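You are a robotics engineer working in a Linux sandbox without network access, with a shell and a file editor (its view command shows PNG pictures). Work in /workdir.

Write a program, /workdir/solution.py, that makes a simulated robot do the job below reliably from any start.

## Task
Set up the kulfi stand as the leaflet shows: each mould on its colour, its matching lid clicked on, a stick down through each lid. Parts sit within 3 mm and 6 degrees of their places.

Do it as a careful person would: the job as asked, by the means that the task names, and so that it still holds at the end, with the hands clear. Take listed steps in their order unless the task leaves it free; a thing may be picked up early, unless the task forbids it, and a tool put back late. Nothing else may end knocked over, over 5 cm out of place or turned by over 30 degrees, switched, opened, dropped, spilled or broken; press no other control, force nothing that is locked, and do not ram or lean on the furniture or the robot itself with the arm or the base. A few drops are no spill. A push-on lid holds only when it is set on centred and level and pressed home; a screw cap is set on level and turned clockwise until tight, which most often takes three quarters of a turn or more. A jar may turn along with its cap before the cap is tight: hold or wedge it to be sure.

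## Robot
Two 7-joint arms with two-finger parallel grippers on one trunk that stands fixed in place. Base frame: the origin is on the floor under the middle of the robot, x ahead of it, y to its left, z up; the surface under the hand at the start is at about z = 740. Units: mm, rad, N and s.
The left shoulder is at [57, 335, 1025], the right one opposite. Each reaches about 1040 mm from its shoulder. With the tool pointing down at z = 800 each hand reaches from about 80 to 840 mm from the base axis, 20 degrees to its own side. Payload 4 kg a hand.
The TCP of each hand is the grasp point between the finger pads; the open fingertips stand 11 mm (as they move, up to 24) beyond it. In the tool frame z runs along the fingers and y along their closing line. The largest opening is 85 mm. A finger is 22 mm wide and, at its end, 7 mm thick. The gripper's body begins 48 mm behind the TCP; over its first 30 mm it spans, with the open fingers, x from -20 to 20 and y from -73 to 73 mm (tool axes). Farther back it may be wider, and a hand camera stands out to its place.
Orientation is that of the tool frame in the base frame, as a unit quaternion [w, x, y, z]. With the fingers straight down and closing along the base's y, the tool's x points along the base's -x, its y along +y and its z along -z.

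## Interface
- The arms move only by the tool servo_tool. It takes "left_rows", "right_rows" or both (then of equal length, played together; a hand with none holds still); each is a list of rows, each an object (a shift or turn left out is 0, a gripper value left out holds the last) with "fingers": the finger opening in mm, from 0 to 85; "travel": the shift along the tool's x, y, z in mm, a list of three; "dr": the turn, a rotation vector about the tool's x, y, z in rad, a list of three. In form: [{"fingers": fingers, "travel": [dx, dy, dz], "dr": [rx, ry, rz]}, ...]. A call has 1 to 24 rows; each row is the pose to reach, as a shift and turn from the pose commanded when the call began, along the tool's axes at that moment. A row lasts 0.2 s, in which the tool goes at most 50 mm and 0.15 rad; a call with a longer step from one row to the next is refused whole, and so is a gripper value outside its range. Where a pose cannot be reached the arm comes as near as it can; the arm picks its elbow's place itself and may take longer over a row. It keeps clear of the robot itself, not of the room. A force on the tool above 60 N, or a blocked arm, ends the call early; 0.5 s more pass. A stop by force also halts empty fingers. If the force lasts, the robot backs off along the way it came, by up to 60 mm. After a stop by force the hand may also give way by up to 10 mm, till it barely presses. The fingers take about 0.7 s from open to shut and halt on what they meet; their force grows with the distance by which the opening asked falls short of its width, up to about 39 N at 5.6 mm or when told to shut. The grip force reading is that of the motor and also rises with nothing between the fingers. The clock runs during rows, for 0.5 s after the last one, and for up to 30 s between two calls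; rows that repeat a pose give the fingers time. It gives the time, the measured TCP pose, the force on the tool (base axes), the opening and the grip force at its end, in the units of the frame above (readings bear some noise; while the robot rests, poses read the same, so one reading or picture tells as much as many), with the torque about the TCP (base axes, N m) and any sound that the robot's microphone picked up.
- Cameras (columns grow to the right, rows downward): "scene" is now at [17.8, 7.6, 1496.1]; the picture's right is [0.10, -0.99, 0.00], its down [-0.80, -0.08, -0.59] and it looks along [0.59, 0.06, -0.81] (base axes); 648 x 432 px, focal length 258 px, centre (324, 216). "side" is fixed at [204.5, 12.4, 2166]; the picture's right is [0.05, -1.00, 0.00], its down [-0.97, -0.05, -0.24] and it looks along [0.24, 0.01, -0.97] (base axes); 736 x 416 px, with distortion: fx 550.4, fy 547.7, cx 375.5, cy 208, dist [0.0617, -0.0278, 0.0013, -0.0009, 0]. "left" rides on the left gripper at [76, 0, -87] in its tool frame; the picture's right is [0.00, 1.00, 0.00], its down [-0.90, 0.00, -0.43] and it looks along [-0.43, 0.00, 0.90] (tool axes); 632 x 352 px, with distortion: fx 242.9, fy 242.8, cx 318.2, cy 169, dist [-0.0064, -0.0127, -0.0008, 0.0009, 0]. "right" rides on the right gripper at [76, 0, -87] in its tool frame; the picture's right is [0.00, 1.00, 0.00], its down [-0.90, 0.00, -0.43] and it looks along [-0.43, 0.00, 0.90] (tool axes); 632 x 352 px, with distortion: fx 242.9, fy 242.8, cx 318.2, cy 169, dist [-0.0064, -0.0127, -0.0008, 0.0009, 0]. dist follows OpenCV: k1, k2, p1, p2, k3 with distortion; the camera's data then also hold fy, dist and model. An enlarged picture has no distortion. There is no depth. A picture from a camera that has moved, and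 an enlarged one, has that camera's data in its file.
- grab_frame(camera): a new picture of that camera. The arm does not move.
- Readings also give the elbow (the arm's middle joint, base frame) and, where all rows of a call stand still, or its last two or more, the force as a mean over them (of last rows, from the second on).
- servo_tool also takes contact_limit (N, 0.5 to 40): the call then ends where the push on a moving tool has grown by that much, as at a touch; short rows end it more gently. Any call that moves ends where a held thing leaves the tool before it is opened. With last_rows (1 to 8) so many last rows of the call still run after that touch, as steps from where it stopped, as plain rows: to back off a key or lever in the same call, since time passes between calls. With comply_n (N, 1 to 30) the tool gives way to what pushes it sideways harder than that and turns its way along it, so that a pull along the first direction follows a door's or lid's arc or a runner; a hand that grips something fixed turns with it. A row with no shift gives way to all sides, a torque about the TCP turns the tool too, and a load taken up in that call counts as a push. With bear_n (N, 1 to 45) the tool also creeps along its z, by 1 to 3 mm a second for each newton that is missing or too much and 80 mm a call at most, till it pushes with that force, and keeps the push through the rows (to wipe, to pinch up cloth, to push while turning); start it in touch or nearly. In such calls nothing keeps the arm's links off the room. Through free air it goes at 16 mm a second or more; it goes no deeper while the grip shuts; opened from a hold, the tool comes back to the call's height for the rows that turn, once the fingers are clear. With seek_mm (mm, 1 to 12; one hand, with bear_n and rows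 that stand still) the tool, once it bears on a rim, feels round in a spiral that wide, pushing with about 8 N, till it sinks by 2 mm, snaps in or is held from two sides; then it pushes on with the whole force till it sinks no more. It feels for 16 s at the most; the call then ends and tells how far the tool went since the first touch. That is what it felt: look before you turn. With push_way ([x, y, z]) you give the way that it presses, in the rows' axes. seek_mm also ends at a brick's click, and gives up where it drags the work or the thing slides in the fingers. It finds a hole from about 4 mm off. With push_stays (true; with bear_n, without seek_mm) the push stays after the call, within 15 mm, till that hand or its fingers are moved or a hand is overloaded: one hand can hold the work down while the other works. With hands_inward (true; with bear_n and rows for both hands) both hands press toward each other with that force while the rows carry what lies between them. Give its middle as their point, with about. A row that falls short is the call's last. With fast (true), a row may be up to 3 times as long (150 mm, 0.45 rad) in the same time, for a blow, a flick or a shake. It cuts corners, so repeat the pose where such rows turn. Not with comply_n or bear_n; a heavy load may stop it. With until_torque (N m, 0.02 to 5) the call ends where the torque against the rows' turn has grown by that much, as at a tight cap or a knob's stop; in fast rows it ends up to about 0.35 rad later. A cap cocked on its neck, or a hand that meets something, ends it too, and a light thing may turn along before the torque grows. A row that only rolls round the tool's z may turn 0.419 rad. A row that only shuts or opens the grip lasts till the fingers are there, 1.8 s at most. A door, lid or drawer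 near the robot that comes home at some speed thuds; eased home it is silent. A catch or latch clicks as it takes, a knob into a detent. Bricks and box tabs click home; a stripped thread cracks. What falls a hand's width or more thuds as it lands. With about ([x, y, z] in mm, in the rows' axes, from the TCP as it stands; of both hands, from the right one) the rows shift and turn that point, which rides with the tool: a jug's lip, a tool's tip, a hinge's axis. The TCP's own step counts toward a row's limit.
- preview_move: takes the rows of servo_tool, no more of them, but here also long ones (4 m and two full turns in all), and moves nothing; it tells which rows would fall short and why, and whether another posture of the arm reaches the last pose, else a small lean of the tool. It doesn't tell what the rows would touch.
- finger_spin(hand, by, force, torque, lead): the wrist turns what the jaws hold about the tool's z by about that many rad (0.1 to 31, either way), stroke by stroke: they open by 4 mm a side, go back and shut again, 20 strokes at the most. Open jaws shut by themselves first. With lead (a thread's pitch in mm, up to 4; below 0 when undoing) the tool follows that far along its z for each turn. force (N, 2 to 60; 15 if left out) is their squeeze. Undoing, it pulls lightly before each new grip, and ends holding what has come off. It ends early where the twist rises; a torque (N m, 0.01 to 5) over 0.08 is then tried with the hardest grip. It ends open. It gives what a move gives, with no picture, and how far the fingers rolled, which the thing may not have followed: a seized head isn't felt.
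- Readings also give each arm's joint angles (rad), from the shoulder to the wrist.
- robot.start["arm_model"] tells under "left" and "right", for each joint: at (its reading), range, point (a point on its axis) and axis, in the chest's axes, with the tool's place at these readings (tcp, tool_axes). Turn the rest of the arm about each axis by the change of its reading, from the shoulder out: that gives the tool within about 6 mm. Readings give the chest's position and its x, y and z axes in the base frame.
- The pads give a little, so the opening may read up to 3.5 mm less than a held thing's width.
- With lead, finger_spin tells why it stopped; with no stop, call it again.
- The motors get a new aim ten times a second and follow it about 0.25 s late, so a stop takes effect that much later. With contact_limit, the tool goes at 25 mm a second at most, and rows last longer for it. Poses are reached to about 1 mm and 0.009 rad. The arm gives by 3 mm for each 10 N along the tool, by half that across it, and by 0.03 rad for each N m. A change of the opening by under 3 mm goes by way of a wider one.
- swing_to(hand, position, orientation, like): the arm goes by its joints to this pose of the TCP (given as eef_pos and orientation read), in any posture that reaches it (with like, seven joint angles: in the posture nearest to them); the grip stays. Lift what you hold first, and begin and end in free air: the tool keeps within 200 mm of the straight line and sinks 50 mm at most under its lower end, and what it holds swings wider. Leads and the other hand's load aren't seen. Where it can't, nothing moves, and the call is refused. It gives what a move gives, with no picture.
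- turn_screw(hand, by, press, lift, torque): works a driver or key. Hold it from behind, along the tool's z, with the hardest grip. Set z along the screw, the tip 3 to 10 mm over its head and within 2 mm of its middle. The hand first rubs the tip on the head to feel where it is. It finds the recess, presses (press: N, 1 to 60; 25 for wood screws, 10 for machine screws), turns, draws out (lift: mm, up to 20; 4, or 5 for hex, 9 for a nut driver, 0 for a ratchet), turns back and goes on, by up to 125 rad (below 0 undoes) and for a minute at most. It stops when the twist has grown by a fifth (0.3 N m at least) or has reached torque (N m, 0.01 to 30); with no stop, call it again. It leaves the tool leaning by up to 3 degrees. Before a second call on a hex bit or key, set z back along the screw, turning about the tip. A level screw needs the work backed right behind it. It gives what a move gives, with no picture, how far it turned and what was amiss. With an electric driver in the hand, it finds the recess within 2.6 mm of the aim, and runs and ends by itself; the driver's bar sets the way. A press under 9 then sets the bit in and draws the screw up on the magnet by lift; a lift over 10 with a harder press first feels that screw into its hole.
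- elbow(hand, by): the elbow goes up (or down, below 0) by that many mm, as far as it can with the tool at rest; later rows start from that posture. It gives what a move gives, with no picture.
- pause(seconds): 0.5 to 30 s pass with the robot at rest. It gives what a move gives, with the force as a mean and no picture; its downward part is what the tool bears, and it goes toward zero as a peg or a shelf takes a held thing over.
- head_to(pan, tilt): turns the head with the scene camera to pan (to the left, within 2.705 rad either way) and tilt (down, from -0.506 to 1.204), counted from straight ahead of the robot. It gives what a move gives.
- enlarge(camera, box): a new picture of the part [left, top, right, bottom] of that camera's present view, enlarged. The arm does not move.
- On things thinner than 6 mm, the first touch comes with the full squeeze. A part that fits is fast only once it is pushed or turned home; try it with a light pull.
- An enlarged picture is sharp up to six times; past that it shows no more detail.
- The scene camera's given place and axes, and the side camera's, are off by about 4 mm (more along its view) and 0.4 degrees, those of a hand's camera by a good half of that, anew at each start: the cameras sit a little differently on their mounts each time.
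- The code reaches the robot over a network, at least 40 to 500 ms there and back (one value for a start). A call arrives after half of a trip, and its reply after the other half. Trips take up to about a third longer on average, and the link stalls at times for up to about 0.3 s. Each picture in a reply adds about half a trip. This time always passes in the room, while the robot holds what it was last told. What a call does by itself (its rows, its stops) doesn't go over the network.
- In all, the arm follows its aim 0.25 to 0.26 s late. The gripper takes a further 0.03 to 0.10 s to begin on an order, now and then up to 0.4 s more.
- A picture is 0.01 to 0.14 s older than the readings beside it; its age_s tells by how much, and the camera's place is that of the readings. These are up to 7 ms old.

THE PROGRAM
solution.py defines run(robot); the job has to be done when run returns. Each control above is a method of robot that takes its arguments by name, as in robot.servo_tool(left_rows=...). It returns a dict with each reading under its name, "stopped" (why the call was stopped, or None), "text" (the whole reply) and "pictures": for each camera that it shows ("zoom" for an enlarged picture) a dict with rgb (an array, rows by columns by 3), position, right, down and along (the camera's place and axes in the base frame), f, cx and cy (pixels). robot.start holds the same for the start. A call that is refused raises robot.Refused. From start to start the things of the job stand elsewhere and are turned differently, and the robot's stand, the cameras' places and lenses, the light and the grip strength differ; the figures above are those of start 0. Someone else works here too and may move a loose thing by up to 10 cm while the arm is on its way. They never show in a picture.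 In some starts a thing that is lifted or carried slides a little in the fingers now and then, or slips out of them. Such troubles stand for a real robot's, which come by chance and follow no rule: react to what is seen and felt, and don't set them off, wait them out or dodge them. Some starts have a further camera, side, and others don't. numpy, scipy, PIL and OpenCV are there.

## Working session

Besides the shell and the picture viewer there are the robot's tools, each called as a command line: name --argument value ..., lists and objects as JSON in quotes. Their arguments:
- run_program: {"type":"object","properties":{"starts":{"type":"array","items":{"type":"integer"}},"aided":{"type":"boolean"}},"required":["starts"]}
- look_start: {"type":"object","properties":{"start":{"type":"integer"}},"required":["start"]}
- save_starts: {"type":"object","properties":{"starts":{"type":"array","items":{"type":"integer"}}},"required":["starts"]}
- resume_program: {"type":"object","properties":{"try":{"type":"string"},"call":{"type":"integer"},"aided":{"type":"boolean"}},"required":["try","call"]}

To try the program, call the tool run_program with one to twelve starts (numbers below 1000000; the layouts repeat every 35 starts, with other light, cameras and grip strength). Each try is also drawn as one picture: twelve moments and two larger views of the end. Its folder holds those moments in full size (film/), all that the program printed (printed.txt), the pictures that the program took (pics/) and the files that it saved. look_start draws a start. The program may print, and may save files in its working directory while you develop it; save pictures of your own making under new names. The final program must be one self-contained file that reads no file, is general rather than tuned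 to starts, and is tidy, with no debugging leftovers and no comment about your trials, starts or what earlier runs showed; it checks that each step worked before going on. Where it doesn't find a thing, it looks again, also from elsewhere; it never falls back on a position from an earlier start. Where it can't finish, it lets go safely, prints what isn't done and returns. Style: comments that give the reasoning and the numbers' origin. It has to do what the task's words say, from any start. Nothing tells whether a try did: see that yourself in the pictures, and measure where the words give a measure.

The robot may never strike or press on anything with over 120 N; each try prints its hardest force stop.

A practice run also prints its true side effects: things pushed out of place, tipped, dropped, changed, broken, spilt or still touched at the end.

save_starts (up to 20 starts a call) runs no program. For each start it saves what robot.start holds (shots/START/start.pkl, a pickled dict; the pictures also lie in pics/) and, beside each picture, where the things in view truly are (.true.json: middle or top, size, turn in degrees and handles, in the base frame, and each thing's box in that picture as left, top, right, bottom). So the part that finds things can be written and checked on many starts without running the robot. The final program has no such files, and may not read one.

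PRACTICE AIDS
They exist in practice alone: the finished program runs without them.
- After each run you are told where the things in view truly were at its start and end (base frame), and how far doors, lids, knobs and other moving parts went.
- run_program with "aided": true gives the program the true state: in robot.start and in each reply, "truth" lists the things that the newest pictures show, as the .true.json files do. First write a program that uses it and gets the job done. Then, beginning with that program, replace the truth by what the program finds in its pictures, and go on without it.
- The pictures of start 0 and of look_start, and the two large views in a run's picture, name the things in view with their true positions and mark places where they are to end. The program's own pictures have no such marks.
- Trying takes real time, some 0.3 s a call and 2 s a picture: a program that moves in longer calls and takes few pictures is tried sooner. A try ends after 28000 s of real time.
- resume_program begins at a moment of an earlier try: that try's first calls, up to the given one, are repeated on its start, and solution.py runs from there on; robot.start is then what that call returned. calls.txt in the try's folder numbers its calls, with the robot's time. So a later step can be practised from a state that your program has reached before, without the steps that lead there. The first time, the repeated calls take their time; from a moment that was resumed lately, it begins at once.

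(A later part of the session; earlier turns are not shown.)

```bash
cd /workdir/dev && sed -n 331,640p p6_job.py; cat p9_dev.py
```

```text
            elif part in scene.sticks:
                part.done = False
                self.check(part)


# ---------------------------------------------------------------------------
# The job
# ---------------------------------------------------------------------------

PRESS_N = 19.0      # a lid clicks at 10 to 13 N; the fingers begin to slide on it at 24 N
TRIES = 11          # for each part
# Shifts (x, y in mm, turn in rad) for further goes at a seat: one step of the arm's aim each way.
NUDGES = [(0, 0, 0), (0, 0, 0), (1, 0, 0), (-1, 0, 0), (0, 1, 0), (0, -1, 0), (0, 0, AIM_RAD), (0, 0, -AIM_RAD)]


class Job(Observer):
    # -- Picking up ----------------------------------------------------------

    def study(self, part, sure):
        """Looks at a part from near by, and plans the grip on what is seen. Gives it, or None."""
        sight, seen_by = handling_of(part).sight, None
        for _ in range(3):
            grip = plan_grip(self.scene, self.arms, part, seen_by)
            if seen_by and (not grip or grip.arm is seen_by):
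                break
            seen_by = grip.arm if grip else self.nearest_arm(part.middle)
            if grip:
                self.face(seen_by, part.middle, grip.pick.R, sight)
            else:
                self.face_from(seen_by, part.middle, np.pi, sight)
            self.look_closely(seen_by, part, sure)
        return grip

    def take(self, grip, sure):
        """Comes straight down round a part and shuts the fingers on it."""
        arm, part, handling = grip.arm, grip.part, grip.handling
        points = np.concatenate(hand_points(handling.width, handling.opening))
        above = max(10.0, self.scene.relief().lift(grip.pick(points), 8) + 6)
        self.travel(arm, arm.within_reach(grip.pick.raised(above + 8)), handling.opening)
        arm.go(grip.pick.raised(above))
        pick = grip.pick.shifted(self.last_look(arm, part, sure))
        arm.settle(pick.raised(above), np.zeros(3))
        # A lying stick leaves the fingertips no room to spare, so they feel for what it lies on.
        feel = 3.0 if part in self.scene.sticks and abs(part.pose.axis[2]) < 0.5 else 0.0
        part.botched.append(grip.way)   # until it has proved good
        if arm.sink(pick.p[2] - feel):
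            if arm.pose.p[2] > pick.p[2] + 2.5:
                part.lose()
                raise Trouble(f"the fingers met something on their way to the {part.name}")
            if not feel:
                arm.go(arm.aim.raised(2))
        grip.hold = grip.hold.shifted((pick.p - arm.pose.p) @ pick.R * [1, 0, 1])
        arm.grip(0)
        if abs(arm.width - handling.width) > min(4.5, 0.6 * handling.width):   # the pads give by up to 3.5 mm
            arm.grip(min(85, max(handling.opening, arm.width + 10)))
            arm.go(arm.aim.raised(above), step=12)
            part.lose()
            raise Trouble(f"the fingers closed badly on the {part.name}")
        self.held, part.socket, part.botched = grip, None, []
        self.follow_load()

    def drag(self, part, arm, start, stroke):
        back = drawn_back(start)
        self.give_way_to(arm)
        self.travel(arm, back, 0)
        arm.settle(back, tip_depth(0) * UP)
        if not arm.feel(start.raised(4).p - back.p):
            arm.sink(start.p[2] - 5)
        if np.linalg.norm(arm.pose.p - start.p) < 10:
            arm.stroke(stroke)
            part.pose = part.pose.shifted(stroke)
        part.astray = part.middle
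        arm.go(drawn_back(arm.aim), step=10)

    def fetch(self, part, sure):
        """Picks a part up or, if it lies too tight for that, drags it into the open."""
        grip = self.study(part, sure)
        drag = (not grip or self.scene.is_roofed(part)) and plan_drag(self.scene, self.arms, part)
        if drag:
            return self.drag(part, *drag)
        if not grip:
            part.astray = part.middle
            raise Trouble(f"there is no way to get at the {part.name}")
        self.take(grip, sure)
        grip.arm.go(grip.arm.aim.raised(rise_to_free(part, part.pose, self.obstacles())), step=10)

    # -- Setting down --------------------------------------------------------

    def tool_for(self, pose, rise, relief):
        """The tool pose that has the held part at this pose."""
        grip = self.held
        _, tool = best_tool_pose(grip.arm, grip.handling, grip.hold, pose, rise, grip.handling.release, relief,
                                 grip.arm.aim.R, spare=False)
        if not tool:
            grip.troubles = 2
            raise Trouble(f"the {grip.part.name} cannot be set down as it is held")
        return tool

    def vantage(self, goal):
        """Where to wait beside the goal: the camera is to see the seat, and the part with little behind it."""
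        grip, relief = self.held, self.obstacles()
        arm, part, handling = grip.arm, grip.part, grip.handling
        marks = self.seat_marks(part)

        def cost(pose):
            frame, load = self.rig.frame_at(arm, pose), pose * grip.hold
            frame.screen([load(part.shape.body)] + [pose(block) for block in screening_blocks(arm.width)], marks, 3)
            hidden = 1 - frame.sees(marks).mean()
            frame.screens = []
            behind = load.p + np.arange(0, 130, 10)[:, None] * unit(load.p - frame.eye)
            return 5 * hidden + (relief.under(behind, 24) - TABLE).mean() / 100 + pose.p[2] / 100

        return min((self.clear_of_things(arm, goal.raised(handling.entry + 8).shifted(shift))
                    for shift in circle(handling.aside, 0, n=12 if handling.aside else 1)), key=cost)

    def line_up(self):
        """Measures part and seat from one place, so that the errors of arm and camera cancel.
        Gives the tool pose that has the part in its seat."""
        arm, part, rise = self.held.arm, self.held.part, self.held.handling.entry + 3
        self.give_way_to(arm)
        self.travel(arm, self.vantage(self.tool_for(self.scene.home(part), rise, relief_for(self.scene, part))))
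        self.measure_load()
        return self.tool_for(self.measure_seat(arm, part), rise, relief_for(self.scene, part))

    def press_home(self, goal):
        """Draws the mould to the middle of its seat by the lid, and presses that on, about 2 N at a time,
        until one step past its click. The arm gives sideways under the load and would tip the mould,
        so the aim steers against that."""
        arm, lid, hold = self.held.arm, self.held.part, self.held.hold
        goal = goal.shifted((self.scene.home(lid).p - goal(hold.p)) * [1, 1, 0])
        arm.settle(goal, hold.p)
        start = arm.aim
        for _ in range(14):
            clicked = lid.clicked
            drift = whole((arm.pose.p - goal.p) * [1, 1, 0], AIM_MM).clip(-1, 1)
            stop = arm.play([arm.aim.shifted(-drift - 1.5 * UP)] * 2)
            lid.clicked = "snap" in self.rig.heard or "click" in self.rig.heard
            if stop or clicked or arm.force[2] > PRESS_N:
                break
        arm.play([start.raised(-1.5)] * 2)
        return lid.clicked

    def deliver(self):
        """Sets the held part in its seat and lets go."""
        scene, grip = self.scene, self.held
        arm, part, handling = grip.arm, grip.part, grip.handling
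        for x, y, spin in NUDGES:
            goal = self.line_up()
            # What one picture leaves open about a stick's tip lies along the camera's line of sight.
            nudge = pointing_down(lean_and_heading(goal.R)[1]) @ [x * (2.5 if part in scene.sticks else 1), y, 0]
            goal = Pose(goal.p + nudge, turn(spin * UP) @ goal.R)
            above = goal.raised(handling.entry)
            self.travel(arm, above.raised(6))
            arm.go(above)
            arm.settle(above, grip.hold.p)
            self.rig.heard = ""
            arm.sink(goal.p[2] - (12 if part in scene.sticks else 3))
            if arm.pose.p[2] - goal.p[2] < handling.proud and (part not in scene.lids or self.press_home(goal)):
                return self.let_go()
            arm.go(arm.aim.raised(above.p[2] + 4 - arm.aim.p[2]), step=8)
        grip.troubles = 2
        raise Trouble(f"the {part.name} does not go into its seat")

    def lay_aside(self):
        """Puts the held part down on the table."""
        grip = self.held
        arm, goal = grip.arm, self.tool_for(grip.wayside.raised(3), 40, self.obstacles())
        self.give_way_to(arm)
        self.travel(arm, goal.raised(40))
        arm.sink(goal.p[2] - 9)
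        self.let_go()
        grip.part.astray = grip.part.middle   # it may yet roll or topple

    def let_go(self):
        arm, part, handling = self.held.arm, self.held.part, self.held.handling
        part.pose, self.held = arm.pose * self.held.hold, None
        arm.grip(handling.release)
        fingers, _ = hand_points(handling.width, handling.release)
        arm.go(arm.aim.raised(max(10.0, part.body[:, 2].max() + 6 - arm.pose(fingers)[:, 2].min())), step=12)

    def recentre(self, part):
        """Slides a part that is down in its seat to the middle of it. Gives the arm, if one had to."""
        grip = None if self.scene.is_home(part, WELL_MM) else self.study(part, True)
        if not grip:
            return None
        self.take(grip, True)
        try:
            grip.arm.settle(grip.arm.pose.shifted(-self.scene.offset(part) * [1, 1, 0]), np.zeros(3))
        finally:
            self.let_go()
        return grip.arm

    # -- The order of things -------------------------------------------------

    def next_part(self):
        """The easiest of the parts that the leaflet's order allows; None when there is none left to try."""
        scene = self.scene
        if self.held:
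            return self.held.part if self.held.part.tries < TRIES + 3 else None
        todo = next((todo for todo in ([part for part in step if not part.done] for step in scene.steps) if todo), [])

        def difficulty(part):
            if not part.pose or part.astray is not None:
                return 40 * part.misses - 20   # it could be in the way anywhere
            grip = plan_direct(scene, self.arms, part, part.pose)
            # A lying part takes a leaning hand, which has most room while the stand is still empty.
            return part.tries + (grip.cost if grip else 9) - 7 * (part.pose.tilt > np.pi / 4)

        return min((part for part in todo if part.tries < TRIES and part.misses < 2), key=difficulty, default=None)

    def attend_to(self, part):
        """Takes a part one stage on: into the open, to the table to be gripped anew, or to its seat."""
        scene = self.scene
        if not self.held:
            sure = not part.pose or part.astray is not None
            if sure:
                self.search(part)
            if part.clicked or (part not in scene.lids and scene.is_home(part, 5) and abs(scene.offset(part)[2]) < 2.5):
                return self.check(part, None if part in scene.sticks else self.recentre(part))
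            self.fetch(part, sure)
        grip = self.held
        if not grip:
            return None
        if grip.troubles >= 2:
            grip.troubles = 0
            if not plan_detour(scene, self.arms, [grip]):
                plan_detour(scene, self.arms, [grip], onward=False)
        if grip.wayside:
            return self.lay_aside()
        self.deliver()
        self.check(part, grip.arm)

    def steady(self):
        """After a trouble: lets things come to rest, and takes stock of the arms and the load."""
        self.rig.call("pause", seconds=1.0)
        for arm in self.arms:
            if not arm.is_at(arm.aim):
                arm.aim = arm.pose
        if self.held and self.held.part.clicked:
            self.let_go()   # lifting it would pull its mould out
        self.follow_load()

    def work(self):
        """Each round begins with a fresh look at the table if the last one met with trouble."""
        for arm in self.arms:
            arm.take_rest_posture()
        self.rig.call("head_to", pan=0.0, tilt=0.9)
        prepared, inspections, troubles, troubled = False, 0, 0, False
        while troubles < (30 if prepared else 4):
            try:
                if troubled:
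                    self.steady()
                    if prepared:
                        self.survey()
                    troubled = False
                if not prepared:
                    self.prepare()
                    prepared = True
                part = self.next_part()
                if part:
                    part.tries += 1
                    self.attend_to(part)
                    continue
                if self.held or self.undone() or inspections == 3:
                    return
                inspections += 1
                self.inspect()
                if not self.undone():
                    return
            except Trouble as trouble:
                report(trouble)
                troubles, troubled = troubles + 1, True
                if self.held:
                    self.held.troubles += 1

    def undone(self):
        return [part.name for part in self.scene.parts if not part.done]

    def finish(self):
        """Puts down whatever is still held, and takes the hands away."""
        for attempt in range(5):
            try:
                self.steady()
                if self.held and attempt < 3 and plan_detour(self.scene, self.arms, [self.held], onward=False):
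                    self.lay_aside()
                elif self.held:
                    self.held.arm.sink(TABLE)
                    self.let_go()
                for arm in self.arms:
                    self.park(arm)
                return
            except Trouble as trouble:
                report(trouble)


def report(trouble):
    text = str(trouble)
    print(f"{text[0].upper()}{text[1:]}.")


def run(robot):
    job = Job(robot)
    try:
        job.work()
    except Trouble as trouble:
        report(trouble)
    finally:
        job.finish()
    print(f"Not done: {', '.join(job.undone())}." if job.undone() else "The kulfi stand is set up.")


# ======================= DEV ONLY =======================
import pickle, traceback, time
CHAOS = '@CHAOS@'
np.set_printoptions(precision=1, suppress=True, linewidth=200)
_LOG = open('log.txt', 'w'); _J = []; _SHOTS = []; _N = [0]
def _log(*a): print('[%d t%.0f]' % (_N[0], _J[0].rig.last.get('time_s', 0)), *a, file=_LOG, flush=True)
def _wrap(cls, name, after):
    f = getattr(cls, name)
    def g(self, *a, **k):
        r = f(self, *a, **k); after(self, r, *a, **k); return r
    setattr(cls, name, g)
def _true(name, p):
    T = _J[0].rig.last.get('truth') or []
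    T = T.get('things', []) if isinstance(T, dict) else T
    key = 'bamboo' if 'stick' in name else name.split()[0] + (' kulfi' if 'mould' in name else ' mould lid') if ' ' in name else name
    T = [t for t in T if key in t['name']]
    return min(T, key=lambda t: np.linalg.norm(np.array(t['centre']) - p)) if T else None
def _centre(part, pose): return pose(10.5 * UP if isinstance(part.shape, Lid) else part.shape.middle)
def _err(part, pose=None):
    pose = pose or part.pose
    t = pose and _true(part.name, _centre(part, pose))
    return ' ERR %s tilt %s' % (_centre(part, pose) - t['centre'], t['tilt']) if t else ''
def _called(self, r, control, **k):
    _N[0] += 1
    if r.get('heard') or (r.get('stopped') and 'as much as' not in r['stopped']): _log('  !!', control, r.get('stopped'), r.get('heard'), self.arms['left'].pose.p, self.arms['right'].pose.p)
_wrap(Rig, 'call', _called)
def _played(self, r, poses, *a, **k):
    if len(poses) == 2 and not k and abs(poses[0].p - poses[1].p).max() == 0 and self.force[2] > 2.5: _log('   press', self.pose.p, 'aim', self.aim.p, 'F', self.force)
    elif not r and not k and np.linalg.norm(self.pose.p - poses[-1].p) > 7: _log('   short', self.pose.p - poses[-1].p, np.degrees(rotvec_of(self.pose.R @ poses[-1].R.T)), 'rows', len(poses), 'post %.0f %.2f %.2f %.2f' % self.posture(self.pose.p, self.pose.R), self.reading('joint angles'))
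_wrap(Arm, 'play', _played)
def _shot(self, v, name, around=None):
    v.n = _N[0]; v.name = name; v.fits = []; v.truth = self.last.get('truth')
    v.tool = self.arms[name].pose if name in self.arms else None
    _SHOTS.append(dict(n=v.n, name=name, hidden=cv2.imencode('.png', v.hidden)[1], fits=v.fits, table=v.camera.table, error=v.camera.error, truth=v.truth, tool=v.tool and (v.tool.p, v.tool.R), width=v.tool and self.arms[name].width,
        scene=[t.pose and (t.pose.p, t.pose.R) for t in _J[0].scene.things]))
_wrap(Rig, 'shoot', _shot)
def _measured(self, r, thing, guess, views, *a, **k):
    for v in views: v.fits.append((thing.name, guess.p, guess.R, r.pose.p, r.pose.R, r.support, r.fill, v.camera.error.copy()))
    if views[0].name != 'scene':
        m = thing.shape.middle
        _log('    fit', views[0].n, thing.name, r.pose(m), 'd', r.pose(m) - guess(m), 'tilt %.1f sup %.2f fill %.2f n %d' % (np.degrees(r.pose.tilt), r.support, r.fill, r.seen))
_wrap(Scene, 'measure', _measured)
_wrap(Arm, 'sink', lambda self, r, z, **k: _log('  sink to %.1f at %.1f touched %s' % (z, self.pose.p[2], r), 'F', self.force))
_wrap(Arm, 'grip', lambda self, r, o: _log('  grip', o, '->', self.width, 'F', self.force))
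_wrap(Arm, 'settle', lambda self, r, goal, point: _log('  settle err', self.pose(point) - goal(point), np.degrees(rotvec_of(self.pose.R @ goal.R.T))))
def _lean(h): return np.degrees(np.arctan2(-h.axis[0], -h.axis[2]))
_wrap(Job, 'press_home', lambda self, r, goal: _log('  pressed', r, self.held.arm.pose.p - goal.p, self.held.arm.force))
_wrap(Job, 'calibrate', lambda self, r, arm: _log('CALIB', arm.name, r.p, '%.2f' % np.degrees(r.yaw), self.rig.cameras[arm.name].error * [1, 1, 1, 57.3, 57.3, 57.3]))
_wrap(Job, 'look_closely', lambda self, r, arm, part, sure: _log('  seen', part.name, part.middle, 'tilt %.0f' % np.degrees(part.pose.tilt), _err(part)))
_wrap(Job, 'search', lambda self, r, part: _log('FOUND', part.name, part.middle, 'tilt %.0f' % np.degrees(part.pose.tilt), _err(part)))
_wrap(Job, 'last_look', lambda self, r, *a: _log('  last look', r))
_wrap(Arm, 'stroke', lambda self, r, s: _log('  stroked', s, self.pose.p, 'F', self.force, self.rig.last.get('stopped')))
_wrap(Job, 'drag', lambda self, r, part, arm, start, stroke: _log('DRAGGED', part.name, arm.name, 'tip', start(25 * UP), 'axis', start.axis * 100, 'stroke', stroke))
_wrap(Job, 'fetch', lambda self, r, part, sure: self.held and _log('FETCHED', part.name, self.held.arm.name, 'lean %.0f cost %.1f' % (_lean(self.held.hold), self.held.cost), self.held.hold(self.held.handling.grip_at * UP), 'wayside %s tilt %.0f' % (self.held.wayside.p, np.degrees(self.held.wayside.tilt)) if self.held.wayside else ''))
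_wrap(Job, 'measure_load', lambda self, r: _log('  in hand', self.held.hold(self.held.handling.grip_at * UP), 'lean %.1f %.1f' % (_lean(self.held.hold), np.degrees(np.arcsin(-self.held.hold.axis[1]))), _err(self.held.part)))
_wrap(Scene, 'remeasure', lambda self, r, part, views: _log('JUDGED', len(views), part.name, r, self.offset(part), 'tilt %.1f' % np.degrees(part.pose.tilt), _err(part)))
_wrap(Scene, 'move_stand', lambda self, r, pose: _log('STAND MOVED', pose.p, '%.2f' % np.degrees(pose.yaw)))
_wrap(Scene, 'survey', lambda self, r, views, things: _log('SURVEY', views[0].n, 'missing', [t.name for t in r], [(t.name[:9], *t.middle.round().astype(int).tolist(), round(np.degrees(t.pose.tilt))) for t in things if t.pose and t not in r and t.socket is None]))
_print = print
def print(*a, **k):
    _print(*a, **k)
    if 'file' not in k: _log('PRINT', *a)
_init = Job.__init__
def _i(self, robot):
    _J.append(self); _init(self, robot)
    self.rng = np.random.default_rng(int(abs(self.arms[0].pose.p[0] * 10 + self.arms[1].pose.p[1] * 1000))); self.dropped = set()
Job.__init__ = _i
# practice drops: CHAOS = "stick:0.5,lid:0.3"
_play = Arm.play
def _chaos(self, poses, fingers=None, **k):
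    J = _J[0]; g = J.held
    if g and g.arm is self and not k and not g.part.clicked:
        if g.part.name not in J.dropped:
            J.dropped.add(g.part.name)
            odds = dict(c.split(':') for c in CHAOS.split(',') if ':' in c)
            if J.rng.random() < float(odds.get(type(g.part.shape).__name__.lower(), 0)): g.drop_in = int(J.rng.integers(3, 30))
        if getattr(g, 'drop_in', None) is not None and np.linalg.norm(poses[-1].p - self.aim.p) > 5:
            n = g.drop_in
            if n >= min(len(poses), 20): g.drop_in = max(0, n - len(poses))
            else:
                g.drop_in = None; rows = []; todo = poses[:n + 3]
                for i, pose in enumerate(todo):
                    step = self.aim.inverse() * pose
                    rows.append({"travel": step.p.tolist(), "dr": rotvec_of(step.R).tolist(), "fingers": 0.0 if i < n else min(85, g.handling.width + 14)})
                J.rig.call("servo_tool", **{f"{self.name}_rows": rows + rows[-1:] * 2}); self.aim = todo[-1]
                _log('CHAOS drop', g.part.name, self.pose.p); self.aim = self.aim.raised(0); _play(self, self.path(self.aim, self.aim.raised(35))); self.grip(0)
                return 'chaos: the held thing left the tool'
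    return _play(self, poses, fingers, **k)
Arm.play = _chaos
_run = run
def run(robot):
    t0 = time.time()
    try: _run(robot)
    finally:
        _print('calls', _N[0], 'pics', len(_SHOTS), 'real %.0f cpu %.0f' % (time.time() - t0, time.process_time()))
        pickle.dump(_SHOTS, open('fits.pkl', 'wb'))
```

```bash
cd /workdir && cat dev/lg.sh; ls runs | tail -12; for s in 15; do echo == $s; cut -c1-260 runs/019_start$s/log.txt | head -50; done; echo; grep -v "    fit" runs/019_start17/log.txt | cut -c1-200 | grep -n -E "CHAOS|PRINT|FETCHED|FOUND|DRAG" | head -80
```

```text
#!/bin/sh
# lg.sh run pattern before after width
grep -v "     fit\| press \[" /workdir/runs/$1/log.txt | cut -c1-${5:-170} | grep -B${3:-3} -A${4:-6} -m${6:-1} "$2"
017_start7
017_start8
017_start9
018_start9
019_start10
019_start11
019_start12
019_start14
019_start15
019_start17
019_start4
019_start7
== 15
[7 t8] SURVEY 4 missing [] [('stand', 565, 48, 751, 0), ('leaflet', 853, -12, 740, 0), ('board wit', 647, 287, 750, 0), ('board wit', 632, -264, 750, 0), ('holder', 642, 332, 755, 2), ('orange mo', 855, -283, 782, 1), ('green mou', 485, -208, 792, 1), ('pink m
[25 t48]     fit 10 stand [564.2  41.1 750.7] d [-0.9 -6.8  0. ] tilt 0.0 sup 0.31 fill 0.67 n 1393
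[25 t48] PRINT The right camera does not see the stand where it was.
[32 t56] SURVEY 29 missing [] [('stand', 565, 48, 751, 0), ('leaflet', 853, -12, 740, 0), ('board wit', 647, 287, 750, 0), ('board wit', 632, -264, 750, 0), ('holder', 642, 332, 755, 2), ('orange mo', 855, -283, 782, 1), ('green mou', 485, -208, 792, 1), ('pin
[49 t84]     fit 35 stand [562.2  40.6 750.7] d [-2.9 -7.3  0. ] tilt 0.0 sup 0.33 fill 0.67 n 1394
[49 t84] PRINT The right camera does not see the stand where it was.
[56 t92] SURVEY 53 missing ['leaflet'] [('stand', 565, 48, 751, 0), ('board wit', 647, 287, 750, 0), ('board wit', 632, -264, 750, 0), ('holder', 642, 332, 755, 2), ('orange mo', 855, -283, 782, 1), ('green mou', 485, -208, 792, 1), ('pink moul', 451, -100, 78
[73 t121]     fit 59 stand [562.8  40.7 750.7] d [-2.3 -7.2 -0. ] tilt 0.0 sup 0.33 fill 0.67 n 1398
[73 t121] PRINT The right camera does not see the stand where it was.
[81 t134] SURVEY 78 missing [] [('stand', 565, 48, 751, 0), ('leaflet', 853, -12, 740, 0), ('board wit', 647, 287, 750, 0), ('board wit', 632, -264, 750, 0), ('holder', 642, 332, 755, 2), ('orange mo', 855, -283, 782, 1), ('green mou', 485, -208, 792, 1), ('pi
[99 t163]     fit 84 stand [564.   41.1 750.7] d [-1.1 -6.8  0. ] tilt 0.0 sup 0.31 fill 0.67 n 1392
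[99 t163] PRINT The right camera does not see the stand where it was.
[102 t171] PRINT Not done: holder, orange mould, green mould, pink mould, blue mould, orange lid, green lid, pink lid, blue lid, stick for the orange mould, stick for the green mould, stick for the pink mould, stick for the blue mould.

10:[57 t122] FETCHED holder left lean -0 cost 1.3 [-0.6  0.  18.8] 
21:[87 t178] FETCHED blue mould right lean -0 cost 0.0 [-1.1  0.   6.6] 
32:[118 t232] FETCHED green mould left lean -0 cost 0.1 [0.9 0.  8.2] 
43:[146 t282] FETCHED pink mould right lean -5 cost 0.2 [0.6 0.  9.3] 
54:[173 t328] FETCHED orange mould right lean -5 cost 0.7 [1.7 0.  9.3] 
65:[210 t391] FETCHED pink lid right lean -0 cost 0.1 [ 0.8  0.  16.7] 
67:[212 t395] CHAOS drop pink lid [579.5 -56.9 876.4]
69:[214 t399] PRINT The right arm was stopped: chaos: the held thing left the tool.
71:[228 t430] FOUND pink lid [567.7 -59.1 752.8] tilt 18  ERR [ 0.3  0.  -0.9] tilt 17
77:[242 t465] FETCHED pink lid right lean -0 cost 2.1 [ 1.4  0.  20.7] 
100:[281 t529] FETCHED orange lid right lean 4 cost 1.2 [ 5.5  0.  15.9] 
102:[284 t537] CHAOS drop orange lid [615.9 109.7 884.8]
104:[286 t540] PRINT The right arm was stopped: chaos: the held thing left the tool.
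106:[300 t572] FOUND orange lid [541.8  30.7 753.7] tilt 172  ERR [ 0.9  0.3 -0.8] tilt 180
112:[317 t616] FETCHED orange lid right lean 135 cost 5.9 [ 1.5  0.  17.8] wayside [447.   35.2 765.1] tilt 90
115:[338 t666] FOUND orange lid [465.   -2.6 751. ] tilt 0  ERR [-0.  -0.6  5.5] tilt 180
121:[357 t705] FETCHED orange lid left lean 135 cost 5.9 [-0.4  0.  18.2] wayside [450.    6.  765.1] tilt 90
124:[374 t745] FOUND orange lid [456.3 -41.1 752.9] tilt 173  ERR [-1.1  0.2 -1.6] tilt 180
130:[394 t802] FETCHED orange lid right lean 135 cost 6.5 [-0.3  0.  17.5] wayside [447.  -24.8 765.1] tilt 90
133:[409 t837] FOUND orange lid [461.5 -52.7 748.9] tilt 175  ERR [ 0.4 -0.3 -5.5] tilt 180
139:[431 t887] FETCHED orange lid right lean 135 cost 6.3 [ 0.7  0.  18. ] wayside [447.  -54.8 765.1] tilt 90
142:[444 t919] FOUND orange lid [464.1 -82.9 750.4] tilt 13  ERR [-0.2 -1.9  4.8] tilt 180
148:[461 t959] FETCHED orange lid left lean 135 cost 5.8 [-0.3  0.  18.1] wayside [450.  -84.  765.1] tilt 90
151:[484 t1014] FOUND orange lid [ 452.  -126.7  748.9] tilt 2  ERR [ 0.2 -0.6  3.4] tilt 180
158:[509 t1074] FETCHED orange lid right lean 135 cost 5.7 [-0.4  0.  17.5] wayside [447.  -84.8 765.1] tilt 90
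161:[523 t1108] FOUND orange lid [ 474.8 -123.6  749.7] tilt 14  ERR [-1.4  1.5  4.1] tilt 180
167:[538 t1142] FETCHED orange lid left lean 135 cost 5.6 [-0.3  0.  16.9] wayside [450.  -84.  765.1] tilt 90
170:[557 t1190] FOUND orange lid [ 447.9 -125.6  757.3] tilt 161  ERR [-1.   1.5  3.1] tilt 180
176:[570 t1220] FETCHED orange lid right lean 135 cost 5.7 [ 0.7  0.  16.8] wayside [447.  -84.8 765.1] tilt 90
179:[589 t1262] FOUND orange lid [ 470.3 -119.6  748.8] tilt 10  ERR [ 0.9 -0.2  3.2] tilt 180
186:[616 t1326] FETCHED orange lid right lean 135 cost 5.6 [ 1.5  0.  17.4] wayside [447.  -84.8 765.1] tilt 90
189:[632 t1365] FOUND orange lid [ 474.  -129.6  756.8] tilt 160  ERR [-1.   1.6  2.6] tilt 180
195:[645 t1394] FETCHED orange lid right lean 135 cost 5.7 [-0.5  0.  17.7] wayside [447.  -84.8 765.1] tilt 90
203:[670 t1449] FETCHED blue lid right lean -0 cost 1.2 [ 5.8  0.  17.6] 
224:[714 t1519] FETCHED green lid right lean 36 cost 4.5 [ 5.2  0.  20.8] 
225:[717 t1528] CHAOS drop green lid [ 800.4 -160.6  959.6]
227:[719 t1533] PRINT The right arm was stopped: chaos: the held thing left the tool.
229:[734 t1562] FOUND green lid [783.3 162.4 753.1] tilt 175  ERR [ 0.3 -0.3 -1.4] tilt 180
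235:[747 t1594] FETCHED green lid left lean 135 cost 8.0 [-0.6  0.  17.9] wayside [450.   66.  765.1] tilt 90
238:[762 t1627] FOUND green lid [444.   16.9 752.5] tilt 174  ERR [ 0.1 -0.7 -2. ] tilt 180
244:[783 t1678] FETCHED green lid left lean 135 cost 6.4 [-0.   0.  17.5] wayside [450.   66.  765.1] tilt 90
247:[798 t1710] FOUND green lid [448.2  40.3 751.4] tilt 173  ERR [-0.1 -0.2 -3. ] tilt 180
253:[813 t1752] FETCHED green lid left lean 135 cost 6.4 [-0.3  0.  17.7] wayside [450.   66.  765.1] tilt 90
256:[826 t1781] FOUND green lid [449.   41.5 752.4] tilt 174  ERR [ 0.1  0.  -2.1] tilt 180
262:[846 t1830] FETCHED green lid left lean 135 cost 6.4 [-1.1  0.  17.5] wayside [450.   66.  765.1] tilt 90
265:[862 t1863] FOUND green lid [449.1  32.2 751. ] tilt 19  ERR [-2.2 -0.3  5.2] tilt 180
271:[882 t1911] FETCHED green lid right lean 135 cost 6.3 [ 0.1  0.  17.6] wayside [447.   65.2 765.1] tilt 90
274:[902 t1956] FOUND green lid [449.3  58.7 764.6] tilt 92  ERR [-5.   6.6 -1.6] tilt 89
280:[925 t2009] FETCHED green lid right lean 28 cost 3.5 [ 5.4  0.  16.1] 
297:[953 t2060] PRINT Not done: orange lid, stick for the orange mould, stick for the green mould, stick for the pink mould, stick for the blue mould.
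```

```bash
cd /workdir && grep -v "    fit" runs/019_start7/log.txt | cut -c1-200 | grep -n -E "CHAOS|PRINT|orange|STAND|CALIB" | head -60; cat dev/t11.py; cat dev/t10.py; cat dev/show.py
```

```text
1:[7 t8] SURVEY 4 missing [] [('stand', 584, -31, 751, 0), ('leaflet', 790, -40, 740, 0), ('board wit', 637, 232, 750, 0), ('board wit', 592, -317, 750, 0), ('holder', 628, 275, 754, 0), ('orange mo', 7
2:[25 t51] CALIB right [581.  -29.1 750.7] -12.51 [ 1.6  1.2  0.1 -0.   0.1  0. ]
3:[46 t86] CALIB left [581.4 -29.5 750.7] -12.06 [ 0.8  0.1 -1.4 -0.3  0.   0. ]
4:[46 t86] SURVEY 4 missing [] [('stand', 581, -29, 751, 0), ('leaflet', 786, -41, 740, 0), ('board wit', 636, 231, 750, 0), ('board wit', 587, -314, 750, 0), ('holder', 626, 274, 754, 1), ('orange mo',
11:[62 t111] CHAOS drop holder [565.9   8.3 925.5]
13:[64 t114] PRINT The left arm was stopped: chaos: the held thing left the tool.
15:[72 t122] SURVEY 69 missing [] [('stand', 581, -29, 751, 0), ('leaflet', 786, -41, 740, 0), ('board wit', 636, 232, 750, 0), ('board wit', 587, -314, 750, 0), ('holder', 579, 80, 744, 0), ('orange mo'
61:[196 t310]   seen orange mould [ 731.4 -272.6  782.9] tilt 0  ERR [-1.6  0.4 -9.1] tilt 0
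66:[207 t325] FETCHED orange mould right lean -5 cost 0.4 [-0.9  0.   8.2] 
71:[224 t349] JUDGED 1 orange mould True [ 1.4 -0.1  0.2] tilt 0.2  ERR [-0.2  0.4  0.4] tilt 0
72:[231 t363]   seen orange lid [ 397.  -196.3  745.8] tilt 0  ERR [ 1.  -0.3  0.3] tilt 0
77:[240 t375] FETCHED orange lid left lean -0 cost 0.0 [ 1.1  0.  18.5] 
91:[268 t409] JUDGED 1 orange lid True [-1.1  0.1 -0.3] tilt 0.2  ERR [ 1.3 -0.5 -0.6] tilt 0
136:[369 t541] PRINT The blue lid has been moved.
161:[428 t627]   seen stick for the orange mould [535.  157.8 817.5] tilt 0  ERR [ 2.  -0.2  0.5] tilt 0
166:[437 t641] FETCHED stick for the orange mould left lean -0 cost 0.0 [-1.4  0.  10.9] 
171:[457 t669] JUDGED 1 stick for the orange mould True [-0.9 -0.2 -2.2] tilt 0.2  ERR [ 0.4  0.3 -1.7] tilt 0
207:[553 t818] JUDGED 2 orange mould False [ 2.8 -0.4  0.1] tilt 0.3  ERR [ 5.2 -1.   0.3] tilt 0
211:[553 t818] JUDGED 2 orange lid True [-1.8  0.6 -0.9] tilt 0.3  ERR [ 0.6  0.1 -1.2] tilt 0
215:[553 t818] JUDGED 2 stick for the orange mould True [-1.4  0.4 -0.8] tilt 0.5  ERR [-0.1  0.9 -0.3] tilt 0
219:[556 t827] PRINT The kulfi stand is set up.
from show import *
from t10 import FakeRig
def scene_at(run,n):
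    d=f'../runs/{run}'
    F=[f for f in pickle.load(open(d+'/fits.pkl','rb')) if f['n']<=n][-1]; S=Scene()
    for t,p in zip(S.things,F['scene']): t.pose=p and Pose(*p)
    for p in S.parts: p.done=bool(p.pose and S.is_home(p,4))
    return S
arms=[Arm(FakeRig,n) for n in('left','right')]
if __name__=='__main__':
    S=scene_at('015_start19',140); m=S.moulds[3]
    print([(t.name,t.pose and t.middle) for t in S.things]); print(m.pose.p,m.pose.axis)
    G=list(grips_on(S,arms,m,m.pose,HANDLINGS[Mould][3])); print(len(G))
    for g in G[:40]: print(g.arm.name,round(g.cost,1),g.hold.axis,g.hold.p,g.pick.axis)
    print(plan_grip(S,arms,m))
    import time; t=time.time(); g=plan_grip(S,arms,m); print(time.time()-t,g.handling.grip_at,g.wayside.p,g.wayside.axis,g.cost)
from lib import *
import time
class FakeRig:
    last={'left_orientation':[0,0,1,0],'right_orientation':[0,0,1,0],'left_eef_pos':[0,0,0],'right_eef_pos':[0,0,0]}
def truth_scene(s):
    T={}
    for f in sorted(glob.glob(f'../shots/{s}/pics/*.true.json')):
        d=json.load(open(f)); d=[v for v in d.values() if isinstance(v,list) and v and isinstance(v[0],dict)][0]
        for t in d: T[(t['name'],tuple(t['centre']))]=t
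    T=list(T.values()); S=Scene()
    t=thing(T,'stand')[0]; S.stand.pose=level([*t['centre'][:2],750.7],np.radians(t['yaw']))
    for b,t in zip(S.boards,sorted(thing(T,'board'),key=lambda t:-t['centre'][1])): b.pose=level([*t['centre'][:2],750],np.radians(t['yaw']))
    S.leaflet.pose=level([S.boards[0].pose.p[0]+155,S.boards[0].pose.p[1]-270,740])
    t=thing(T,'holder')[0]; S.holder.pose=level(t['centre'],np.radians(t['yaw']))
    for c,m,l in zip(COLOURS,S.moulds,S.lids):
        t=thing(T,c+' kulfi')[0]; P=np.array(t['centre'])
        if t['tilt']>40:
            r=lying(rng.uniform(0,TAU),MOULD_SLOPE,740+MOULD_FOOT_R); m.pose=r.shifted((P-r(m.shape.middle))*[1,1,0])
        else: m.pose=level([*P[:2],t['foot_top_z'][0]])
        t=thing(T,c+' mould lid')[0]; P=np.array(t['centre']); ax=UP
        if t['tilt']>2:
            B=S.boards[1].pose; q=B.inverse()(P); k=np.argmax(abs(q[:2])-[90,155]); out=B.R[:,k]*np.sign(q[k]); a=np.radians(t['tilt']); ax=out*np.sin(a)+UP*np.cos(a)
        l.pose=along(P-10.5*ax,ax)
        if t['tilt']<2: l.pose.p[2]=t['foot_top_z'][0]
    for k in S.sticks: k.pose=level(S.boards[0].pose([SOCKET_X,k.socket,0]))
    return S
rng=np.random.default_rng(0)
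if __name__=='__main__':
  arms=[Arm(FakeRig,n) for n in('left','right')]
  for s in range(20):
    S=truth_scene(s); o=[]; t0=time.time()
    for step in S.steps:
        while any(not p.done for p in step):
            todo=[p for p in step if not p.done]; G=[plan_grip(S,arms,p) for p in todo]; G=[g for g in G if g]
            if not G: o.append('FAIL '+str([(p.name,p.pose.p) for p in todo])); break
            g=min(G,key=lambda g:g.cost-10*(g.part.pose.tilt>.8)); 
            o.append('%s%s%s %.1f/%d'%(g.arm.name[0].upper(),g.part.name[0],'*' if g.part.pose.tilt>.05 else '',g.cost,np.degrees(np.arcsin(-g.hold.axis[0])))+("W" if g.wayside else ""))
            g.part.done=True; g.part.pose=S.home(g.part)
        o.append('|')
    print(s,'%.0fs'%(time.time()-t0),' '.join(o))
from lib import *
import sys
SH={t.name:t.shape for t in Scene().things}
def getview(run,n):
    d=f'{_d}/../runs/{run}'
    F={f['n']:f for f in pickle.load(open(d+'/fits.pkl','rb'))}; f=F[n]
    cam=Camera(); cam.error=f['fits'][-1][-1] if f['fits'] else f['error']; cam.table=f['table'] if f['table'] is not None else [g['table'] for g in F.values() if g['name']==f['name']][-1]
    v=loadpic(sorted((p for p in glob.glob(d+'/pics/*.png') if '/000_' not in p),key=lambda p:int(os.path.basename(p).split('_')[0]))[sorted(F).index(n)-len(F)],cam); v.hidden=cv2.imdecode(f['hidden'],0); v.tool=f['tool'] and Pose(*f['tool']); v.fits=f['fits']; v.truth=f.get('truth'); v.name=f['name']
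    for k,sh in ((2,SH['board with sockets']),(3,SH['board with rings'])):
        if f.get('scene') and f['scene'][k]:
            for b in sh.blocks: v.paint(v.wooden,Pose(*f['scene'][k])(b),1,2.0)
    return v
import lib; _d=lib._d
if __name__=='__main__':
    ims=[]; mat=None
    for a in sys.argv[1:]:
        if a.startswith('m='): mat=a[2:]; continue
        run,ns=a.split(':')
        for n in ns.split(','):
            v=getview(run,int(n)); best={}
            for f in v.fits:
                if f[0] not in best or f[5]>best[f[0]][5]: best[f[0]]=f
            im=draw(v,[(SH[k],Pose(f[3],f[4])) for k,f in best.items()])
            c,_=cv2.findContours(v.hidden,cv2.RETR_LIST,cv2.CHAIN_APPROX_NONE); cv2.drawContours(im,c,-1,(255,0,0),1)
            cv2.putText(im,f'{run}:{n}',(5,15),0,.5,(255,255,255)); ims.append(im)
            if mat: ims.append(v.shade(mat))
    sheet(ims,2)
```

```bash
cd /workdir && sed -n '/FETCHED orange mould/,/FETCHED pink lid\|FETCHED green lid\|FETCHED blue lid/p' runs/019_start7/log.txt | cut -c1-200 | head -70; ls runs/019_start7 | head -20; cat dev/lib.py
```

```text
[207 t325] FETCHED orange mould right lean -5 cost 0.4 [-0.9  0.   8.2] 
[212 t332]     fit 212 orange mould [490.8  -9.7 865.7] d [ 0.6 -0.2  3.5] tilt 0.9 sup 0.72 fill 1.00 n 121
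[212 t332]     fit 212 orange mould [494.1 -10.5 869.6] d [0.5 0.4 7.3] tilt 16.3 sup 0.46 fill 1.00 n 123
[212 t332]     fit 212 orange mould [490.6  -9.6 865. ] d [ 3.8 -1.5  2.4] tilt 0.9 sup 0.72 fill 1.00 n 121
[212 t332]     fit 212 orange mould [494.1 -10.6 869.7] d [-2.9  1.7  6.9] tilt 16.3 sup 0.43 fill 1.00 n 121
[212 t332]     fit 212 orange mould [490.7  -9.6 865.3] d [ 7.2 -2.9  1.8] tilt 0.9 sup 0.69 fill 1.00 n 121
[212 t332]     fit 212 orange mould [498.8 -13.3 865.8] d [-2.   0.6  1.9] tilt 23.8 sup 0.19 fill 0.91 n 124
[212 t332]     fit 212 orange mould [478.7  -4.7 871. ] d [-1.   0.5  6. ] tilt 23.5 sup 0.36 fill 1.00 n 73
[212 t332]   in hand [-0.5 -0.3  4.8] lean -4.2 0.3  ERR [-1.2  0.3 -6.3] tilt 1
[213 t332]     fit 213 stand [581.1 -29.8 750.7] d [-0.1 -0.5  0. ] tilt 0.0 sup 0.90 fill 1.00 n 69
[218 t339]   settle err [-0.1  0.5  0.5] [-0.1 -0.1 -0.2]
[219 t343]   sink to 832.1 at 831.5 touched False F [0.5 0.1 0.2]
[220 t345]   grip 52.8 -> 52.9 F [ 0.7  0.8 -0.6]
[224 t349]     fit 224 orange mould [491.8  -9.6 793.4] d [ 1.  -0.6  3.8] tilt 0.2 sup 0.83 fill 1.00 n 109
[224 t349] JUDGED 1 orange mould True [ 1.4 -0.1  0.2] tilt 0.2  ERR [-0.2  0.4  0.4] tilt 0
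[231 t363]     fit 231 orange lid [ 397.  -196.3  745.8] d [ 0.3 -2.  -0.1] tilt 0.0 sup 0.90 fill 1.00 n 171
[231 t363]     fit 230 pink lid [ 479.5 -182.4  745. ] d [ 0.3 -0.  -0.8] tilt 0.8 sup 0.91 fill 1.00 n 90
[231 t363]     fit 230 pink lid [ 479.4 -182.8  745.7] d [-0.1 -0.3 -0.3] tilt 1.1 sup 0.93 fill 1.00 n 90
[231 t363]   seen orange lid [ 397.  -196.3  745.8] tilt 0  ERR [ 1.  -0.3  0.3] tilt 0
[235 t367]     fit 235 orange lid [ 397.  -196.2  745.6] d [ 0.   0.2 -0.2] tilt 0.2 sup 0.92 fill 1.00 n 172
[235 t367]   last look [ 0.   0.2 -0. ]
[237 t370]   settle err [-0.3  0.2  0.5] [ 0.1 -0.3  0.1]
[238 t372]   sink to 763.0 at 764.3 touched False F [-0.7  0.1 -0.1]
[239 t374]   grip 0 -> 50.4 F [ 0.  -0.1 -0.4]
[240 t375] FETCHED orange lid left lean -0 cost 0.0 [ 1.1  0.  18.5] 
[247 t384]     fit 247 orange lid [464.5  35.3 853.6] d [ 0.4  0.5 -0.4] tilt 0.3 sup 0.95 fill 1.00 n 146
[247 t384]   in hand [ 1.1 -0.6 18.9] lean -0.1 0.0  ERR [ 1.5 -0.7 -0.9] tilt 0
[248 t384]     fit 248 orange mould [493.2 -10.  793.3] d [ 1.4 -0.3 -0.1] tilt 0.3 sup 0.98 fill 0.88 n 110
[254 t392]   settle err [0.8 0.1 0.1] [ 0.2  0.1 -0. ]
[255 t394]   sink to 849.1 at 852.8 touched True F [-0.5  0.2  2. ]
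[257 t396]   settle err [ 0.1 -0.   0.6] [ 0.3  0.  -0. ]
[258 t397]    press [489.3  -9.5 852.5] aim [488.1  -9.8 851.3] F [0.5 0.7 2.9]
[259 t398]    press [489.  -10.2 852.4] aim [488.1  -9.8 849.8] F [0.4 0.2 5.8]
[260 t400]    press [489.   -9.4 852.4] aim [488.1  -8.8 848.3] F [ 0.1 -0.2  8.4]
[261 t401]    press [489.7  -9.7 852.2] aim [488.1  -8.8 846.8] F [-0.3 -0.2  9.8]
[262 t402]   !! servo_tool None snap [489.9  -9.8 851.2] [ 329.8 -558.8 1059.1]
[262 t402]    press [489.9  -9.8 851.2] aim [487.1  -8.8 845.3] F [ 0.7  0.7 10.1]
[263 t403]    press [489.7 -10.2 851.1] aim [486.1  -8.8 843.8] F [-0.4  0.2 13. ]
[264 t404]   pressed True [-3.8  0.6 -0.7] [-0.2 -0.7  1.2]
[265 t406]   grip 60.26 -> 60.4 F [ 0.8 -0.7 -0.3]
[268 t409]     fit 268 orange lid [489.3  -9.5 832.9] d [-0.2 -0.   0.4] tilt 0.2 sup 0.86 fill 1.00 n 151
[268 t409] JUDGED 1 orange lid True [-1.1  0.1 -0.3] tilt 0.2  ERR [ 1.3 -0.5 -0.6] tilt 0
[276 t422]     fit 276 pink lid [ 478.7 -182.7  745.7] d [-0.7  0.   0. ] tilt 0.3 sup 0.89 fill 1.00 n 170
[276 t422]   seen pink lid [ 478.7 -182.7  745.7] tilt 0  ERR [0.7 0.3 0.2] tilt 0
[280 t427]     fit 280 pink lid [ 478.7 -182.7  745.7] d [ 0.   0.1 -0. ] tilt 0.4 sup 0.91 fill 1.00 n 172
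[280 t427]   last look [ 0.   0.1 -0. ]
[283 t431]   settle err [-0.1 -0.8  0.9] [-0.1 -0.1  0.1]
[284 t432]   sink to 762.9 at 763.2 touched False F [-0.1 -0.7 -0.1]
[285 t434]   grip 0 -> 50.5 F [-0.5 -0.1  0.5]
[287 t437] FETCHED pink lid right lean -0 cost 0.0 [-0.5  0.  17.5] 
calls.txt
film
film.png
fits.pkl
log.txt
pics
printed.txt
solution.py
import glob,pickle,os
_d=os.path.dirname(os.path.abspath(__file__))
exec(''.join(open(os.path.join(_d,f)).read() for f in ['p1_base.py','p1b_dims.py','p2_vision.py','p3_arm.py','p4_scene.py','p5_plan.py','p6_job.py']))
np.set_printoptions(precision=2,suppress=True,linewidth=190)
def load(f):
    T,S=pickle.load(open(f,'rb')); cams={c:Camera() for c in('scene','left','right')}
    for c in cams:
        px=np.concatenate([p['rgb'].reshape(-1,3)[::7] for p in S if p['cam']==c and 'dist' not in p and p['tag'] in('survey','stand')][-3:])
        a,b=chroma(px); cams[c].table=np.array([np.median(a),np.median(b)])
    V=[]
    for p in S:
        v=View(p,cams[p['cam']]); v.tag=p['tag']; v.cam=p['cam']; v.tool=p.get('tool'); V.append(v)
    return T,V,cams
def draw(v,items,s=1):
    im=cv2.resize(v.rgb.astype(np.uint8),None,fx=s,fy=s,interpolation=cv2.INTER_CUBIC)
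    for shape,pose in items:
        for e in shape.edges(pose.inverse()(v.eye)):
            if len(e.points)==0: continue
            for u in v.project(pose(e.points))[v.sees(pose(e.points))]:
                if abs(u).max()<5000: cv2.circle(im,(int((u[0]*s-.5)*16),int((u[1]*s-.5)*16)),12,(0,255,255) if e.kind else (255,255,0),-1,cv2.LINE_AA,4)
    return im
def sheet(ims,cols,out='/tmp/a.png',s=1):
    h=max(i.shape[0] for i in ims); w=max(i.shape[1] for i in ims); M=np.zeros((h*(-(-len(ims)//cols)),w*cols,3),np.uint8)
    for k,i in enumerate(ims):
        if i.ndim==2: i=np.dstack([i*255]*3)
        M[k//cols*h:k//cols*h+i.shape[0],k%cols*w:k%cols*w+i.shape[1]]=i
    cv2.imwrite(out,cv2.resize(M,None,fx=s,fy=s,interpolation=cv2.INTER_AREA)[...,::-1])
SETS=sorted(glob.glob(_d+'/../runs/00[67]*/shots.pkl'))
def thing(T,n): return [t for t in T if n in t['name']]
def resid(shape,pose,views,reach=1.0,creases=True):
    P=[];R=[];C=[]
    for v in views:
        m=match_edges(shape,pose,v,reach,creases)
        if not m: continue
        r=((m[2]-v.project(pose(m[0])))*m[1]).sum(1)/v.scale(pose(m[0]))
        P.append(m[0][m[3]]);R.append(r[m[3]]);C.append(m[4][m[3]])
    return np.concatenate(P),np.concatenate(R),np.concatenate(C)
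import json
def loadpic(f,cam):
    p=json.load(open(f[:-4]+'.json')); p['rgb']=cv2.imread(f)[...,::-1]; return View(p,cam)
```

```bash
cd /workdir && grep -v "    fit" runs/019_start14/log.txt | cut -c1-420 | head -40; cat dev/mkresume.py; cat dev/ed.py
```

```text
[7 t8] SURVEY 4 missing [] [('stand', 486, -9, 751, 0), ('leaflet', 828, 13, 740, 0), ('board wit', 668, 278, 750, 0), ('board wit', 652, -291, 750, 0), ('holder', 655, 320, 754, 1), ('orange mo', 462, -336, 782, 1), ('green mou', 550, -433, 782, 1), ('pink moul', 724, -65, 782, 2), ('blue moul', 701, -425, 782, 2), ('orange li', 621, -338, 756, 0), ('green lid', 816, -390, 751, 1), ('pink lid', 461, -229, 746, 1), (
[21 t46] CALIB right [490.5  -9.1 750.7] -33.75 [ 2.5 -0.9 -1.5 -0.1  0.1  0.2]
[39 t78] CALIB left [490.8  -8.4 750.7] -33.53 [-1.5 -2.8  1.3 -0.2  0.3 -0.1]
[39 t78] SURVEY 4 missing [] [('stand', 491, -9, 751, 0), ('leaflet', 835, 15, 740, 0), ('board wit', 672, 280, 750, 0), ('board wit', 660, -292, 750, 0), ('holder', 661, 323, 754, 0), ('orange mo', 466, -338, 782, 1), ('green mou', 556, -435, 782, 1), ('pink moul', 731, -65, 782, 1), ('blue moul', 708, -428, 782, 1), ('orange li', 627, -339, 756, 0), ('green lid', 824, -392, 751, 1), ('pink lid', 465, -230, 746, 1),
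[40 t84]    short [-4.9 -0.4  5.5] [ 0.  -0.5  0.1] rows 10 post 685 1.46 0.00 3.39 [0.059, 0.902, 0.202, 0.778, -0.161, 1.461, -0.161]
[43 t85]   seen holder [661.8 321.9 753. ] tilt 0  ERR [-0.2  0.9 -1. ] tilt 0
[47 t90]   last look [ 0.1  0.5 -0. ]
[48 t92]   settle err [-0.3  0.  -1.4] [-0.1  0.1  0.1]
[49 t93]   sink to 772.2 at 772.1 touched False F [ 0.  -0.6  0.9]
[50 t95]   grip 0 -> 55.9 F [ 0.   0.5 -0.3]
[52 t98] FETCHED holder left lean -0 cost 1.1 [-0.   0.  19.1] 
[56 t104]   in hand [-0.8 -1.  19.6] lean -0.1 0.1  ERR [ 0.4  1.1 -1.8] tilt 0
[58 t108] CHAOS drop holder [488.9  -8.4 845.3]
[60 t111]   grip 0 -> 0.0 F [-0.6 -0.4  0.4]
[60 t111] PRINT The left arm was stopped: chaos: the held thing left the tool.
[67 t118] SURVEY 64 missing ['stand'] [('leaflet', 835, 15, 740, 0), ('board wit', 672, 278, 750, 0), ('board wit', 660, -292, 750, 0), ('holder', 503, 8, 744, 2), ('orange mo', 466, -338, 782, 1), ('green mou', 556, -435, 782, 1), ('pink moul', 731, -65, 782, 1), ('blue moul', 708, -428, 782, 1), ('orange li', 627, -339, 756, 1), ('green lid', 824, -392, 751, 1), ('pink lid', 465, -230, 746, 1), ('blue lid', 737, -2
[126 t245] PRINT The holder is not to be seen.
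[133 t250] SURVEY 130 missing ['stand'] [('leaflet', 835, 15, 740, 0), ('board wit', 672, 278, 750, 0), ('board wit', 660, -292, 750, 0), ('holder', 504, 9, 744, 1), ('orange mo', 466, -338, 782, 1), ('green mou', 556, -435, 782, 1), ('pink moul', 731, -65, 782, 1), ('blue moul', 708, -428, 782, 1), ('orange li', 627, -339, 756, 1), ('green lid', 824, -392, 751, 1), ('pink lid', 465, -230, 746, 1), ('blue lid', 737, 
[194 t377] PRINT The holder is not to be seen.
[200 t382] SURVEY 197 missing ['stand'] [('leaflet', 835, 15, 740, 0), ('board wit', 672, 278, 750, 0), ('board wit', 660, -292, 750, 0), ('holder', 504, 9, 744, 1), ('orange mo', 466, -338, 782, 1), ('green mou', 556, -435, 782, 1), ('pink moul', 731, -65, 782, 1), ('blue moul', 708, -428, 782, 1), ('orange li', 627, -339, 756, 1), ('green lid', 824, -392, 751, 1), ('pink lid', 465, -230, 746, 1), ('blue lid', 738, 
[201 t389] PRINT Not done: holder, orange mould, green mould, pink mould, blue mould, orange lid, green lid, pink lid, blue lid, stick for the orange mould, stick for the green mould, stick for the pink mould, stick for the blue mould.
# mkresume.py RUN N : appends to ../solution.py a shim that starts from the knowledge of that run at its last picture <= N
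import sys,pickle,numpy as np
run,n=sys.argv[1],int(sys.argv[2])
F=[f for f in pickle.load(open(f'/workdir/runs/{run}/fits.pkl','rb')) if f['n']<=n]
cams={f['name']:(f['error'].tolist(),f['table'].tolist()) for f in F if f['table'] is not None}
st=[t and (t[0].tolist(),t[1].tolist()) for t in F[-1]['scene']]
open('/workdir/solution.py','a').write(f'''
_CAMS={cams!r}
_ST={st!r}
_rig=Rig.__init__
def _r(self, robot):
    class R: pass
    r=R(); r.start=dict(robot.start); P={{}}
    for c in ('scene','left','right'):
        rep=robot.grab_frame(camera=c); P[c]=rep['pictures'][c]; r.start.update(rep)
    r.start['pictures']=P; _rig(self, r); self.robot=robot
Rig.__init__=_r
def _prep(self):
    for c,(e,t) in _CAMS.items(): self.rig.cameras[c].error=np.array(e); self.rig.cameras[c].table=np.array(t)
    S=self.scene
    for t,p in zip(S.things,_ST): t.pose=p and Pose(*p)
    for p in S.parts:
        p.done=bool(p.pose and S.is_home(p,5)); p.clicked=p.done and p in S.lids
        if p in S.sticks and (not p.pose or np.linalg.norm(p.pose.p-S.boards[0].pose([SOCKET_X,p.socket,0]))>15): p.socket=None
        if p.pose and not p.done and p.middle[2]>830: p.lose()
        if not p.pose and p.astray is None: p.astray=S.stand.middle
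    self.survey()
Job.prepare=_prep
''')
def sub(f,a,b,n=1):
    s=open(f).read(); assert s.count(a)>=1,(f,a); assert n==0 or s.count(a)==n,(f,a,s.count(a)); open(f,'w').write(s.replace(a,b))
def between(f,a,b,new):
    s=open(f).read(); i=s.index(a); j=s.index(b,i) if b else len(s); open(f,'w').write(s[:i]+new+s[j:])
B,D,V,A,S,P,J='p1_base.py p1b_dims.py p2_vision.py p3_arm.py p4_scene.py p5_plan.py p6_job.py'.split()
```

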